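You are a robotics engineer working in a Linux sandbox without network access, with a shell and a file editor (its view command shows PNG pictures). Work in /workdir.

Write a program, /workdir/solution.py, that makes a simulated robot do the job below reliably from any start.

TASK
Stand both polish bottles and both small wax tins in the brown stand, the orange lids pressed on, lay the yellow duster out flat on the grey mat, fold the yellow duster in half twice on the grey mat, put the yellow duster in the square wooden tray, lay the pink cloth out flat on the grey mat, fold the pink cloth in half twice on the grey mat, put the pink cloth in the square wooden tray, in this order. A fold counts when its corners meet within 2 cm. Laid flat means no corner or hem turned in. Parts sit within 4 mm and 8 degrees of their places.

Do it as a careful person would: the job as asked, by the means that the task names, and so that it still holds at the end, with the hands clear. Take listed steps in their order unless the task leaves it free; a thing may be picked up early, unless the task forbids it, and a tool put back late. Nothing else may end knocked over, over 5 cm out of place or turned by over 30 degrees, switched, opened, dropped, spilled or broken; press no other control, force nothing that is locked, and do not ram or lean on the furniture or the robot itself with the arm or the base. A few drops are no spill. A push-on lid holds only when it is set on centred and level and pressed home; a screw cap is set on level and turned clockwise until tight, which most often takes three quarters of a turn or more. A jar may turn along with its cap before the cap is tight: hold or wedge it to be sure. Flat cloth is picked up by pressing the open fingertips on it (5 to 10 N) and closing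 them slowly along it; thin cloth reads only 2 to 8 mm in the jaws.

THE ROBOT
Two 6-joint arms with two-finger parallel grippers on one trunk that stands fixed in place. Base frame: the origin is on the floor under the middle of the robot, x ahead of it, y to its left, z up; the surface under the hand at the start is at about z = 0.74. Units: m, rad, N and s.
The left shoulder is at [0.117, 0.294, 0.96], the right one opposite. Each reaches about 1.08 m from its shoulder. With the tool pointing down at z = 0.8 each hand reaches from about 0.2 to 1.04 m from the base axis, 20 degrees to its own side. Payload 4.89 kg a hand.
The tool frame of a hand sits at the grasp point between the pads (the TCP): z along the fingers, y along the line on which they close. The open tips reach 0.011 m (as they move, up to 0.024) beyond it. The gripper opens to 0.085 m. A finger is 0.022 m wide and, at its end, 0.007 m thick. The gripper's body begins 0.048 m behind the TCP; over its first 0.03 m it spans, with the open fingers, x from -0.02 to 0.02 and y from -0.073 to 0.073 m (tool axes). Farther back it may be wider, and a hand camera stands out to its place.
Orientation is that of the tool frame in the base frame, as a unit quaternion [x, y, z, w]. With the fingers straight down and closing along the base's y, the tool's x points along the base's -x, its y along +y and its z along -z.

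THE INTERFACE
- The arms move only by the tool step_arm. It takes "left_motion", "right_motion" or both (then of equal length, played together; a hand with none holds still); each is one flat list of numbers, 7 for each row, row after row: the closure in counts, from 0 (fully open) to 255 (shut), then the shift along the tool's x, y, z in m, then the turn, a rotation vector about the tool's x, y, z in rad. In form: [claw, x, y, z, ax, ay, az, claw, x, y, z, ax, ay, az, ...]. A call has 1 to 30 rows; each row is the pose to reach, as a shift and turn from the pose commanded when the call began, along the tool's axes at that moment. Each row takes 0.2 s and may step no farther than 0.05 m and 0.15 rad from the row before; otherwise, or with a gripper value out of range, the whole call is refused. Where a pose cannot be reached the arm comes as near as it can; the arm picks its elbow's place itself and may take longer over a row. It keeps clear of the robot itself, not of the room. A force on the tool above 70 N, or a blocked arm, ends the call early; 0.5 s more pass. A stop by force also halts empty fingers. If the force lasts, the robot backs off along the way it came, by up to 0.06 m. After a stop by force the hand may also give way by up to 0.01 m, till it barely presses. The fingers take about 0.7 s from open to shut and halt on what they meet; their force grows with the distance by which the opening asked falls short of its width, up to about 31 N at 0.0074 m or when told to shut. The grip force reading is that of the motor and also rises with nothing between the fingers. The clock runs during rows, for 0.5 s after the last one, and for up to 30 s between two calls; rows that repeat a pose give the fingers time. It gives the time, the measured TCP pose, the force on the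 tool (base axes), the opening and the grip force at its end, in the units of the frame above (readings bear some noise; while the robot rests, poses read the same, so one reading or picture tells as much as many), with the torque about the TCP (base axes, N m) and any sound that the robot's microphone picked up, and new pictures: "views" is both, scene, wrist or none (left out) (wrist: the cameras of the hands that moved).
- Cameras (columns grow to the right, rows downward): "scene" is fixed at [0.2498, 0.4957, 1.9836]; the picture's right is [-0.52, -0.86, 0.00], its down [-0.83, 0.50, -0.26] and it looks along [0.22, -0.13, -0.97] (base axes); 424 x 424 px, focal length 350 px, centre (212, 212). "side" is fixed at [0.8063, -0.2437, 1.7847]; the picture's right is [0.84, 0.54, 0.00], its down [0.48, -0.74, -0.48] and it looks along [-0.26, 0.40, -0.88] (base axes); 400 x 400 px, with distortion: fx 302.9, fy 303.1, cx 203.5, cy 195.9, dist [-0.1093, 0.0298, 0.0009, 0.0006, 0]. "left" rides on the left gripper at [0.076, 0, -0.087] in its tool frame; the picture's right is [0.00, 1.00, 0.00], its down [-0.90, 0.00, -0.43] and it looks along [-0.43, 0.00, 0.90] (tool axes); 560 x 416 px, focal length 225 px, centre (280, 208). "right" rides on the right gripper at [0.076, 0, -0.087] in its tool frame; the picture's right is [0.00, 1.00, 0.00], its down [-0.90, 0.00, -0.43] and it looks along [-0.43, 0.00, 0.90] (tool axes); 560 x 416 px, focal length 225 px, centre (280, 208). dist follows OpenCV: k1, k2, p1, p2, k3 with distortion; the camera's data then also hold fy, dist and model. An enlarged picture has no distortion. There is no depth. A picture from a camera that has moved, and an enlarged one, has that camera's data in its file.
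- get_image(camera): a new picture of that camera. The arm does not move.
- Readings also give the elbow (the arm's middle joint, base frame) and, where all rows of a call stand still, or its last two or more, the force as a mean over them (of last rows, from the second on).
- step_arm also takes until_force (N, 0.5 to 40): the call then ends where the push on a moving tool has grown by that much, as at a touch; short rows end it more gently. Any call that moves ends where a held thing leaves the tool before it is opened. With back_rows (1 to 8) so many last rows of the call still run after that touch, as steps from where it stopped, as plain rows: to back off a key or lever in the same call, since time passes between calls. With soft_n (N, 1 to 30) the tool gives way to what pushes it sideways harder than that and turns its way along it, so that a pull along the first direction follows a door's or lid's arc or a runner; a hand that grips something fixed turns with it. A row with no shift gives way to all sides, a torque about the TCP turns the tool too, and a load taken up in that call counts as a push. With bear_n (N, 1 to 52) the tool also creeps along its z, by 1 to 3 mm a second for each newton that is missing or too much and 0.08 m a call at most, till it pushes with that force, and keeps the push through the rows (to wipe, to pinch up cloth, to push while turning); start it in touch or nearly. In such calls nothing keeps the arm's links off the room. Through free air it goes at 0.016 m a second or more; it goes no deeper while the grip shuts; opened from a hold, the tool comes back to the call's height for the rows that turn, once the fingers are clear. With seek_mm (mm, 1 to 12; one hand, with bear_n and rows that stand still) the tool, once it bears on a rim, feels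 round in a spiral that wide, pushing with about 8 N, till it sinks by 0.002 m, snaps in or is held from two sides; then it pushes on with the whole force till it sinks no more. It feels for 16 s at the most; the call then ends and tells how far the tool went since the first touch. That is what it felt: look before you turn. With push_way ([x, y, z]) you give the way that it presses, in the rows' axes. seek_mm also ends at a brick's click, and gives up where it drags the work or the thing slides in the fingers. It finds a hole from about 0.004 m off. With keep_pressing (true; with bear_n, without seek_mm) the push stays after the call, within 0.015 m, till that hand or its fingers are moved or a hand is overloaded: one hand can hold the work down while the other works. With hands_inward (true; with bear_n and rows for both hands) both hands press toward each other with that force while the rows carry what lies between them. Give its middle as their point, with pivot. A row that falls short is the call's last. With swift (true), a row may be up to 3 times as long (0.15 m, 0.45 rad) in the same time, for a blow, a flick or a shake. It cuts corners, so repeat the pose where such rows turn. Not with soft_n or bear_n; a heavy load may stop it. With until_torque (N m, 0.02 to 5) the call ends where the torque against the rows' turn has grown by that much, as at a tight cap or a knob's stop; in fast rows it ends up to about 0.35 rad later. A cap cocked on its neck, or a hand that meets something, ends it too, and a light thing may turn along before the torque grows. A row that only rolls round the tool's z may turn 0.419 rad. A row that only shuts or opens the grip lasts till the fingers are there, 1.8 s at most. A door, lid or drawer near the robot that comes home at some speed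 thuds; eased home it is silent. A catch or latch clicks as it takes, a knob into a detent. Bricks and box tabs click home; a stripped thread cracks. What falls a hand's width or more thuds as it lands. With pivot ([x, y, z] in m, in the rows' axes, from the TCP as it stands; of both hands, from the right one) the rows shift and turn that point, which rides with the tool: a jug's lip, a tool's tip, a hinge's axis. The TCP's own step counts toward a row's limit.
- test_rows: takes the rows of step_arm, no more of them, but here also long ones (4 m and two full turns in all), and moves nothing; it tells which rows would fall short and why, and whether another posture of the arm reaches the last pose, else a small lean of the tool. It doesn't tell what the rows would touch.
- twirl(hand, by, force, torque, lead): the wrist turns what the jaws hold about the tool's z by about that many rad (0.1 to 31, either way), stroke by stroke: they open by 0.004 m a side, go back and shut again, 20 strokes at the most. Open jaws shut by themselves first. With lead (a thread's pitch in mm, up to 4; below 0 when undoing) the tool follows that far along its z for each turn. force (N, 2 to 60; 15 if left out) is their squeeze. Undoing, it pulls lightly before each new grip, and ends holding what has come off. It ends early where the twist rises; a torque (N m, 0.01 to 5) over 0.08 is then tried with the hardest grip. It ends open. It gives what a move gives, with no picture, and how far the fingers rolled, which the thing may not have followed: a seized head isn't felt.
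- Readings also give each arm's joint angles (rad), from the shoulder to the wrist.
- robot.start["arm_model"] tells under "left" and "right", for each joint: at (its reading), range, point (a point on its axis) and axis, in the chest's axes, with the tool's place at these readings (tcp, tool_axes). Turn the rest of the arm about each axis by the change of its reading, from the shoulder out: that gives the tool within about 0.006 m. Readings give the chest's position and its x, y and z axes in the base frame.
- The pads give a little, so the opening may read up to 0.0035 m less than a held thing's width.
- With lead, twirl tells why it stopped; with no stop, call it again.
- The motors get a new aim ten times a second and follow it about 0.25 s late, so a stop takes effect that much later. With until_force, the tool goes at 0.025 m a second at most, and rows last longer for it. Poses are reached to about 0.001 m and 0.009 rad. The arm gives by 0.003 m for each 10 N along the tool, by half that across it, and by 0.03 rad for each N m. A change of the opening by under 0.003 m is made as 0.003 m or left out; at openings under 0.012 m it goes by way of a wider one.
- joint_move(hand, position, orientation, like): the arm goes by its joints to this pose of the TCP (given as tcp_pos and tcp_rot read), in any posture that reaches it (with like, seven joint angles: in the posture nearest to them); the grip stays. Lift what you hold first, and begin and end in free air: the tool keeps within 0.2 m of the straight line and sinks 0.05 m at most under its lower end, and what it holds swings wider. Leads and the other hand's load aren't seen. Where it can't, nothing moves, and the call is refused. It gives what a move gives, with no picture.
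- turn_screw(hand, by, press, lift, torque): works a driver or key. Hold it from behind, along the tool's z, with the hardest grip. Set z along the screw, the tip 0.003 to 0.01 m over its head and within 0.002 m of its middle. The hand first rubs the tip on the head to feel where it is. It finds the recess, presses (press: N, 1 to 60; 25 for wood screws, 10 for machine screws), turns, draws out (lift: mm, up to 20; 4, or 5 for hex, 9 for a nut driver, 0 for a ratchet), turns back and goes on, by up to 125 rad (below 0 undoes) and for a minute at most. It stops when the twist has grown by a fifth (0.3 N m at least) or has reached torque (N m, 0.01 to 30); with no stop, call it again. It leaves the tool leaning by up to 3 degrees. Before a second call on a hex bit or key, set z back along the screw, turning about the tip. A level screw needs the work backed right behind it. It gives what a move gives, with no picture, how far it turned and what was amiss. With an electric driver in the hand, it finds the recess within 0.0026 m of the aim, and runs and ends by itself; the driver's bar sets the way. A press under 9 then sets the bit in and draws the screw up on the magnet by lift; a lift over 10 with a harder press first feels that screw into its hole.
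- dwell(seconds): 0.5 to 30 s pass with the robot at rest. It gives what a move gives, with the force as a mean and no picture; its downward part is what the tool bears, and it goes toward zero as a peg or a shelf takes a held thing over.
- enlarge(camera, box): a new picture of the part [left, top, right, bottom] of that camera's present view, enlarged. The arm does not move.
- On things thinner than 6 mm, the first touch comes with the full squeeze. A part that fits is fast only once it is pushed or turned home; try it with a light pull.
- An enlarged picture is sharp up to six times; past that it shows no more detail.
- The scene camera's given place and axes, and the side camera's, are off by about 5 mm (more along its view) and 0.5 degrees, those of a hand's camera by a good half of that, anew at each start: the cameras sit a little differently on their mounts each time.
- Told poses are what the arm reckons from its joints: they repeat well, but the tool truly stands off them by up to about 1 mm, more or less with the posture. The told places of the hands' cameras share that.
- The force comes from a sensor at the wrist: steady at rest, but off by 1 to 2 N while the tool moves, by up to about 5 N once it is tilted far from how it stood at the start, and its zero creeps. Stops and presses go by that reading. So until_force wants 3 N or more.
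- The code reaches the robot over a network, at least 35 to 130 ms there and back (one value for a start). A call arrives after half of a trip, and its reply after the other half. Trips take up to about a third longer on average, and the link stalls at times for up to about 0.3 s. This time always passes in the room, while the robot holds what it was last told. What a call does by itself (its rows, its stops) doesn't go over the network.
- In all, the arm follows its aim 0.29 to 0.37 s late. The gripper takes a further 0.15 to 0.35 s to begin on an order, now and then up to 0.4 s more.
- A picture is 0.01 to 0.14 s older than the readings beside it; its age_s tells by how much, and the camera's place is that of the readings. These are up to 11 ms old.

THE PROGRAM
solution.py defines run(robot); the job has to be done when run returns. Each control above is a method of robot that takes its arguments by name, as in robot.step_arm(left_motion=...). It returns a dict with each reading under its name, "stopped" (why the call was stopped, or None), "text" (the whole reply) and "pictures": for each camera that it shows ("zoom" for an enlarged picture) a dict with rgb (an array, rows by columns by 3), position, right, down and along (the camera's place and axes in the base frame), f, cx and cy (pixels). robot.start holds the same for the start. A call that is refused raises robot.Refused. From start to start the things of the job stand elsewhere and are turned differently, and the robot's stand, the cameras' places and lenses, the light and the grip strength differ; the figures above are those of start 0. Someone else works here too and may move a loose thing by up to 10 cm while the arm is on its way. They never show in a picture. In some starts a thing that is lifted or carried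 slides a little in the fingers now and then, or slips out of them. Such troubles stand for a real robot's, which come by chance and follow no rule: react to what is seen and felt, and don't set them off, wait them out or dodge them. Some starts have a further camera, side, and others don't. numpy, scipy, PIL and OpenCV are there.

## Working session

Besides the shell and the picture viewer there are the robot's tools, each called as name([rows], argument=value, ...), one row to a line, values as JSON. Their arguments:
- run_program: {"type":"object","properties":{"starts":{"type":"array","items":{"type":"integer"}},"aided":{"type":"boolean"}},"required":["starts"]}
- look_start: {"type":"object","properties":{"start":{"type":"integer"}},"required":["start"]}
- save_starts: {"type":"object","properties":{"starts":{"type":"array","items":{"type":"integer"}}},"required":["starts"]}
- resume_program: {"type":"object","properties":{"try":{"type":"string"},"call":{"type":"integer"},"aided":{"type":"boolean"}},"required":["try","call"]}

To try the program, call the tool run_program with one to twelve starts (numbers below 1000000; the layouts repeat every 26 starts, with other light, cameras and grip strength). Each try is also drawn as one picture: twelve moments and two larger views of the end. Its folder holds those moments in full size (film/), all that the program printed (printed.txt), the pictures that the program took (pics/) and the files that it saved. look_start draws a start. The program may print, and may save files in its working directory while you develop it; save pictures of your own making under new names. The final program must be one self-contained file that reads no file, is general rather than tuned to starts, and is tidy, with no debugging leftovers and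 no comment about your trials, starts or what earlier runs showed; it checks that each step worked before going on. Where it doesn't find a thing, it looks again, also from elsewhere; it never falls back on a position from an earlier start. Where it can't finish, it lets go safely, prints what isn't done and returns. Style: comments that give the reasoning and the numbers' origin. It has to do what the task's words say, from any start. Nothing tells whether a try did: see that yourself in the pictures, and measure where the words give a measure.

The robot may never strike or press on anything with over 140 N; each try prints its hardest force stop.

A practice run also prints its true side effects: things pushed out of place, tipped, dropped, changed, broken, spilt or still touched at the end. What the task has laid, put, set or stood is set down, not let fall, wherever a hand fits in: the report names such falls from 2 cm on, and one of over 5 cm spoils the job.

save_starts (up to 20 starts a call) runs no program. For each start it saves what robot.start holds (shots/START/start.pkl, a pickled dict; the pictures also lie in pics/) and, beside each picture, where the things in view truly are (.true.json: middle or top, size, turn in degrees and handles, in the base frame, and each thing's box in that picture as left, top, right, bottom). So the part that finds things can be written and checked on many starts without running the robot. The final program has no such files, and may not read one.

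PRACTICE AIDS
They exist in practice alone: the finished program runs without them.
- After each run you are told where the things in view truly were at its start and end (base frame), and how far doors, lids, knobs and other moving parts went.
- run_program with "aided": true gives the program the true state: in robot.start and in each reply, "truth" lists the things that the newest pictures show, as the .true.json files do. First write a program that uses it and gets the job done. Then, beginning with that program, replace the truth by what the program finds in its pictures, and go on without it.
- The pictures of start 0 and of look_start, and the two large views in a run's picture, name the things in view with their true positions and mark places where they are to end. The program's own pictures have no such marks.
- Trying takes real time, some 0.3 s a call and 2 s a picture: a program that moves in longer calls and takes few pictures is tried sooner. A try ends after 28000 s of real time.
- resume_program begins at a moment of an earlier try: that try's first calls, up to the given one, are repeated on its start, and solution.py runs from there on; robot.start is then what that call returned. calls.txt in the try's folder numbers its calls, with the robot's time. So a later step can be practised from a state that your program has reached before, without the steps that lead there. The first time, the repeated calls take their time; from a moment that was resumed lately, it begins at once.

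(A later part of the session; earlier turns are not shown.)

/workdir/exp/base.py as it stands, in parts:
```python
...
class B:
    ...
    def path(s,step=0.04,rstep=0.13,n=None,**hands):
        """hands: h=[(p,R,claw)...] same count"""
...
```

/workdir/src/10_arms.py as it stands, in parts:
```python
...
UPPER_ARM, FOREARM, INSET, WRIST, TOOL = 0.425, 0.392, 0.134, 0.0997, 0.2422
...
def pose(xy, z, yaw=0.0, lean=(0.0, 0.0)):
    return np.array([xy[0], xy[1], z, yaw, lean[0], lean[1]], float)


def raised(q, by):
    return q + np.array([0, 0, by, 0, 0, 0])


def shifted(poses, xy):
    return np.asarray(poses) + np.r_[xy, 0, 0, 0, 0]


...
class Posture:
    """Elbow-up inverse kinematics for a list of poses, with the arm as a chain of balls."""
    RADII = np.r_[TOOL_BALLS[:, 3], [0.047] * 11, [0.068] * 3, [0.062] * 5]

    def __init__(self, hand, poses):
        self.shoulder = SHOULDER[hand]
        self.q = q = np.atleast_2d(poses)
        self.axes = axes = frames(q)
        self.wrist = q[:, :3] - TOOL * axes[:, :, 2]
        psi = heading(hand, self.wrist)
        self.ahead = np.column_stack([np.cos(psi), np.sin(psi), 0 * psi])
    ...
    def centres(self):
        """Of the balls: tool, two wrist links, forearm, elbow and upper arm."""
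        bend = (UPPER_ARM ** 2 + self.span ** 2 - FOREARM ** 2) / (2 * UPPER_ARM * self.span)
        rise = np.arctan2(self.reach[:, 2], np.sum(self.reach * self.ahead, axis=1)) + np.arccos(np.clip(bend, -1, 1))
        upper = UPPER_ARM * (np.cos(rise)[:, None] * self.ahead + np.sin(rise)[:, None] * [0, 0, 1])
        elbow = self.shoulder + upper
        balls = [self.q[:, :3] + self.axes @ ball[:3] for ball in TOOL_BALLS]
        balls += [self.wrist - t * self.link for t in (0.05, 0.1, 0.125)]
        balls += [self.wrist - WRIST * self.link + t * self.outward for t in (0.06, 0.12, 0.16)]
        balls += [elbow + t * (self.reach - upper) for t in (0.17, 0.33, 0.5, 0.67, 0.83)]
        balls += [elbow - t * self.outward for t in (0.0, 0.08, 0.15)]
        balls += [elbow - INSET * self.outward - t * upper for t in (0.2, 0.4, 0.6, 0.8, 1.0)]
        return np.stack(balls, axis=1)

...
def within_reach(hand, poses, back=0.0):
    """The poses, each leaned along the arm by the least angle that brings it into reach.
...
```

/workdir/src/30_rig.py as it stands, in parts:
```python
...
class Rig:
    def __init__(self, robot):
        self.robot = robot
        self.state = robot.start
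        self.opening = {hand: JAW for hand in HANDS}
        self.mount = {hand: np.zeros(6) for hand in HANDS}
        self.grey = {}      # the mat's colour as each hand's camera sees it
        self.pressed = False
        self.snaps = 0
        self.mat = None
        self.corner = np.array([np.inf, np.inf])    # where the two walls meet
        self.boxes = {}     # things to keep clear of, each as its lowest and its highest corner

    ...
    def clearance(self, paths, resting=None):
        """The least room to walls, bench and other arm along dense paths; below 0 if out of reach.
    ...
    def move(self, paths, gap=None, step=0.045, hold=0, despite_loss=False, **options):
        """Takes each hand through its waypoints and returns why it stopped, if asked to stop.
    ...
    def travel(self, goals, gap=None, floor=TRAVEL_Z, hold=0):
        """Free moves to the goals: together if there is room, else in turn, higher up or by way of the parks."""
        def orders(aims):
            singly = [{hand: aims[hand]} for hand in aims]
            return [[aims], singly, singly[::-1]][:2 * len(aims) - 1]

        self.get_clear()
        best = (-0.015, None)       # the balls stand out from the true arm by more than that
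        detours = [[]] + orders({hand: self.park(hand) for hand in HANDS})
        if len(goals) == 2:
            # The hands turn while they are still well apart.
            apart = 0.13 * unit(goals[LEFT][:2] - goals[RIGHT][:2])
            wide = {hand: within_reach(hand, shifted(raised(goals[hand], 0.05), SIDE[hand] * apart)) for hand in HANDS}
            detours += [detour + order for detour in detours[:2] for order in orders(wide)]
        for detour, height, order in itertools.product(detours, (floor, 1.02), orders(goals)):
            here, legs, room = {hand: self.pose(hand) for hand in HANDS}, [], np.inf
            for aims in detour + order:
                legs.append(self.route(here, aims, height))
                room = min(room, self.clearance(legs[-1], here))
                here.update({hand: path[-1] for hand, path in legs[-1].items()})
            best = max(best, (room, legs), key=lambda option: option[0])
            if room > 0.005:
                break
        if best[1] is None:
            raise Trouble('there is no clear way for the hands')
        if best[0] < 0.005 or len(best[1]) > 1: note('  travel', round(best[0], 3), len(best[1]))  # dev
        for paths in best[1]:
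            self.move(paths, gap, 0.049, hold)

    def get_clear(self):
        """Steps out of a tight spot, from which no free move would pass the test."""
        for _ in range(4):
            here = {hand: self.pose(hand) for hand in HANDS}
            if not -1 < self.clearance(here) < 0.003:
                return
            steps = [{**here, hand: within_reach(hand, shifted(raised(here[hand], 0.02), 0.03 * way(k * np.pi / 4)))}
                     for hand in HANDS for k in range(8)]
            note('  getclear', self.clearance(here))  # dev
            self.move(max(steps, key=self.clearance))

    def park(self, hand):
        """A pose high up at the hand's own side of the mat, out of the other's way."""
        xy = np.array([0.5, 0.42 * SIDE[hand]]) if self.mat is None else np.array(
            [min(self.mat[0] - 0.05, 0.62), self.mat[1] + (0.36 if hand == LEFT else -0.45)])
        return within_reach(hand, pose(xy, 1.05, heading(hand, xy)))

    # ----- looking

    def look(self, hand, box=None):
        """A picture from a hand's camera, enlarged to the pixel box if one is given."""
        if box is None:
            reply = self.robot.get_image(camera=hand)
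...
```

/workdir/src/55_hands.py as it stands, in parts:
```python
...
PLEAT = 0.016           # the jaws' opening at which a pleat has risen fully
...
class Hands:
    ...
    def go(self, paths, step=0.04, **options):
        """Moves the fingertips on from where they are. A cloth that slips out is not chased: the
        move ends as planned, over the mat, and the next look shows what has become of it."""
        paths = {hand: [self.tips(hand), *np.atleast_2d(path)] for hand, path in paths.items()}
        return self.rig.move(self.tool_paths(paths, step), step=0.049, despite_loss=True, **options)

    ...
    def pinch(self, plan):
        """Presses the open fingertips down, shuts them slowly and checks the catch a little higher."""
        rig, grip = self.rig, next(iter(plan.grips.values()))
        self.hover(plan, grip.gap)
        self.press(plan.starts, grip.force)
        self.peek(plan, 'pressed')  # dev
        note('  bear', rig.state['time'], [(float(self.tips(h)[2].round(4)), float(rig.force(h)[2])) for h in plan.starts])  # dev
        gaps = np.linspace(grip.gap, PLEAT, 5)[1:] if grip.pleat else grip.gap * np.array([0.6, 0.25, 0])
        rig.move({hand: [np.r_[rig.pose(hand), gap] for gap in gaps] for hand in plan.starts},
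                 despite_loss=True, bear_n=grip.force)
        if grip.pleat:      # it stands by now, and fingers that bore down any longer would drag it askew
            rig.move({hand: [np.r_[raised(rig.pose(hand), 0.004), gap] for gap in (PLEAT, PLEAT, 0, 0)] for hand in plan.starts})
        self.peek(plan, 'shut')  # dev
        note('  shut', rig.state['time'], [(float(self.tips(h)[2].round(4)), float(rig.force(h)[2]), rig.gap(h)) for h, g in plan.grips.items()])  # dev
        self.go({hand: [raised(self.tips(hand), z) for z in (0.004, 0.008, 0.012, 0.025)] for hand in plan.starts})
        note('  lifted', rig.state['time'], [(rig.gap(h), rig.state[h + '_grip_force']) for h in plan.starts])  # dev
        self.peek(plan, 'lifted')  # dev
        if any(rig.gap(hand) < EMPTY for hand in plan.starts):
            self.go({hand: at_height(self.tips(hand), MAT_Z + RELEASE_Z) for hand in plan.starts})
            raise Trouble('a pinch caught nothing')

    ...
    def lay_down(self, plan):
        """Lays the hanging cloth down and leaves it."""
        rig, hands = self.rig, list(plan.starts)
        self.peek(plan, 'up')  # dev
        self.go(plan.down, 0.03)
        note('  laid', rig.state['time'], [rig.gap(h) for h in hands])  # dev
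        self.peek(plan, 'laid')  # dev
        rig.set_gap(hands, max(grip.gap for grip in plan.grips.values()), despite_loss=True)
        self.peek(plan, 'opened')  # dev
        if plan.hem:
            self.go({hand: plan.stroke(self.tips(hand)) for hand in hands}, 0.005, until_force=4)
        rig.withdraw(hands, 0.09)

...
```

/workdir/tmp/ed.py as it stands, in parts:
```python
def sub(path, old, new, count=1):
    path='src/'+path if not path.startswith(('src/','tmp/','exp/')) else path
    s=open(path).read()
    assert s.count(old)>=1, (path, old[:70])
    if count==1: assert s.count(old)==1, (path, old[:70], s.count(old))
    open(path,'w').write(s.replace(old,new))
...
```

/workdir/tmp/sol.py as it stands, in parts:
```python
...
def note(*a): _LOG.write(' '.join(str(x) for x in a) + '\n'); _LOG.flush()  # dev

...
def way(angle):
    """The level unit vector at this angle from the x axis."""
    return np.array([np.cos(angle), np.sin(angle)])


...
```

View /workdir/runs/037_start106/film/10_388s.png

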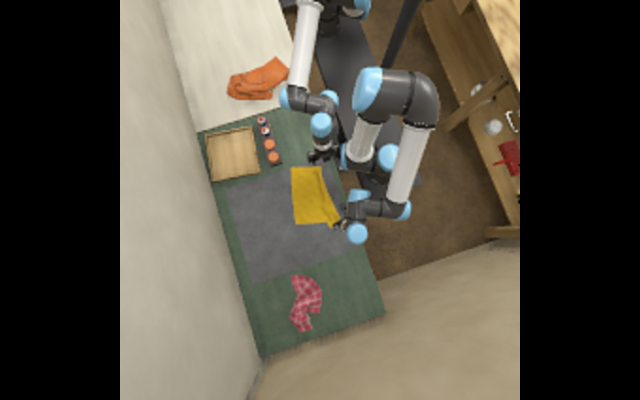

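```bash
cd /workdir && cat tmp/ed.py && cp -r src old/src_1600 && python3 - <<'EOF'
import sys; sys.path.insert(0,'tmp')
from ed import *
sub('src/10_arms.py', "[0.068] * 3, [0.062] * 5]", "[0.068] * 3, [0.062] * 5, 0.08]")
sub('src/10_arms.py', '''"""Of the balls: tool, two wrist links, forearm, elbow and upper arm."""''', '''"""Of the balls: tool, two wrist links, forearm, elbow, upper arm and the shoulder's cap."""''')
sub('src/10_arms.py', '''        return np.stack(balls, axis=1)''', '''        return np.stack(balls + [self.shoulder - (INSET + 0.03) * self.outward], axis=1)''')

sub('src/30_rig.py', '''        for paths in best[1]:
            self.move(paths, gap, 0.049, hold)

    def get_clear(self):
        """Steps out of a tight spot, from which no free move would pass the test."""
        for _ in range(4):
            here = {hand: self.pose(hand) for hand in HANDS}
            if not -1 < self.clearance(here) < 0.003:
                return
            steps = [{**here, hand: within_reach(hand, shifted(raised(here[hand], 0.02), 0.03 * way(k * np.pi / 4)))}
                     for hand in HANDS for k in range(8)]
            note('  getclear', self.clearance(here))  # dev
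            self.move(max(steps, key=self.clearance))
''', '''        try:
            for paths in best[1]:
                self.move(paths, gap, 0.049, hold)
        except Trouble:
            self.caution += 0.02
            self.get_clear()
            raise
        self.caution = max(0.0, self.caution - 0.005)

    def get_clear(self):
        """Steps out of a tight spot, from which no free move would pass the test."""
        barred = set()
        for _ in range(6):
            here = {hand: self.pose(hand) for hand in HANDS}
            if not -1 < self.clearance(here) < 0.003 + self.caution:
                return
            steps = {(hand, k): within_reach(hand, shifted(raised(here[hand], 0.02), 0.03 * way(k * np.pi / 4)))
                     for hand in HANDS for k in range(8) if (hand, k) not in barred}
            hand, k = max(steps, key=lambda key: self.clearance({**here, key[0]: steps[key]}))
            note('  getclear', self.clearance(here), hand, k)  # dev
            try:
                self.move({hand: steps[hand, k]})
            except Trouble:
                barred.add((hand, k))
''')
sub('src/30_rig.py', "            if room > 0.005:\n                break", "            if room > 0.005 + self.caution:\n                break")
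sub('src/30_rig.py', "        self.snaps = 0\n", "        self.snaps = 0\n        self.caution = 0.0  # more room that is asked for after the robot has balked at a free move\n")

sub('src/55_hands.py', '''        gaps = np.linspace(grip.gap, PLEAT, 5)[1:] if grip.pleat else grip.gap * np.array([0.6, 0.25, 0])
        rig.move({hand: [np.r_[rig.pose(hand), gap] for gap in gaps] for hand in plan.starts},
                 despite_loss=True, bear_n=grip.force)
        if grip.pleat:      # it stands by now, and fingers that bore down any longer would drag it askew
            rig.move({hand: [np.r_[raised(rig.pose(hand), 0.004), gap] for gap in (PLEAT, PLEAT, 0, 0)] for hand in plan.starts})
''', '''        gaps = np.linspace(grip.gap, PLEAT, 5)[1:] if grip.pleat else [*np.linspace(grip.gap, 0.01, 7)[1:], 0, 0]
        rig.move({hand: [np.r_[rig.pose(hand), gap] for gap in gaps] for hand in plan.starts},
                 despite_loss=True, bear_n=grip.force)
        if grip.pleat:      # it stands by now, and fingers that bore down any longer would drag it askew
            rig.move({hand: [np.r_[raised(rig.pose(hand), 0.004), gap] for gap in (PLEAT, PLEAT, 0, 0)] for hand in plan.starts},
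                     despite_loss=True)
''')
sub('src/55_hands.py', '''        self.go(plan.down, 0.03)
        note('  laid\'''', '''        self.go({hand: path[:3] for hand, path in plan.down.items()}, 0.015 if plan.tip else 0.03)
        self.go({hand: path[3:] for hand, path in plan.down.items()}, 0.03)
        note('  laid\'''')
EOF
grep -n "def lay_down" -A16 src/55_hands.py
```

```text
def sub(path, old, new, count=1):
    path='src/'+path if not path.startswith(('src/','tmp/','exp/')) else path
    s=open(path).read()
    assert s.count(old)>=1, (path, old[:70])
    if count==1: assert s.count(old)==1, (path, old[:70], s.count(old))
    open(path,'w').write(s.replace(old,new))
def between(path, start, end, new):
    path='src/'+path if not path.startswith(('src/','tmp/','exp/')) else path
    s=open(path).read()
    assert s.count(start)==1,(path,start,s.count(start))
    i=s.index(start); j=s.index(end,i) if end else len(s)
    open(path,'w').write(s[:i]+new+s[j:])
248:    def lay_down(self, plan):
249-        """Lays the hanging cloth down and leaves it."""
250-        rig, hands = self.rig, list(plan.starts)
251-        self.peek(plan, 'up')  # dev
252-        self.go({hand: path[:3] for hand, path in plan.down.items()}, 0.015 if plan.tip else 0.03)
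253-        self.go({hand: path[3:] for hand, path in plan.down.items()}, 0.03)
254-        note('  laid', rig.state['time'], [rig.gap(h) for h in hands])  # dev
255-        self.peek(plan, 'laid')  # dev
256-        rig.set_gap(hands, max(grip.gap for grip in plan.grips.values()), despite_loss=True)
257-        self.peek(plan, 'opened')  # dev
258-        if plan.hem:
259-            self.go({hand: plan.stroke(self.tips(hand)) for hand in hands}, 0.005, until_force=4)
260-        rig.withdraw(hands, 0.09)
261-
262-    def drag(self, plan):
263-        """Slides the cloth as it lies: the pads grip it better than the mat does."""
264-        (hand, grip), = plan.grips.items()
```

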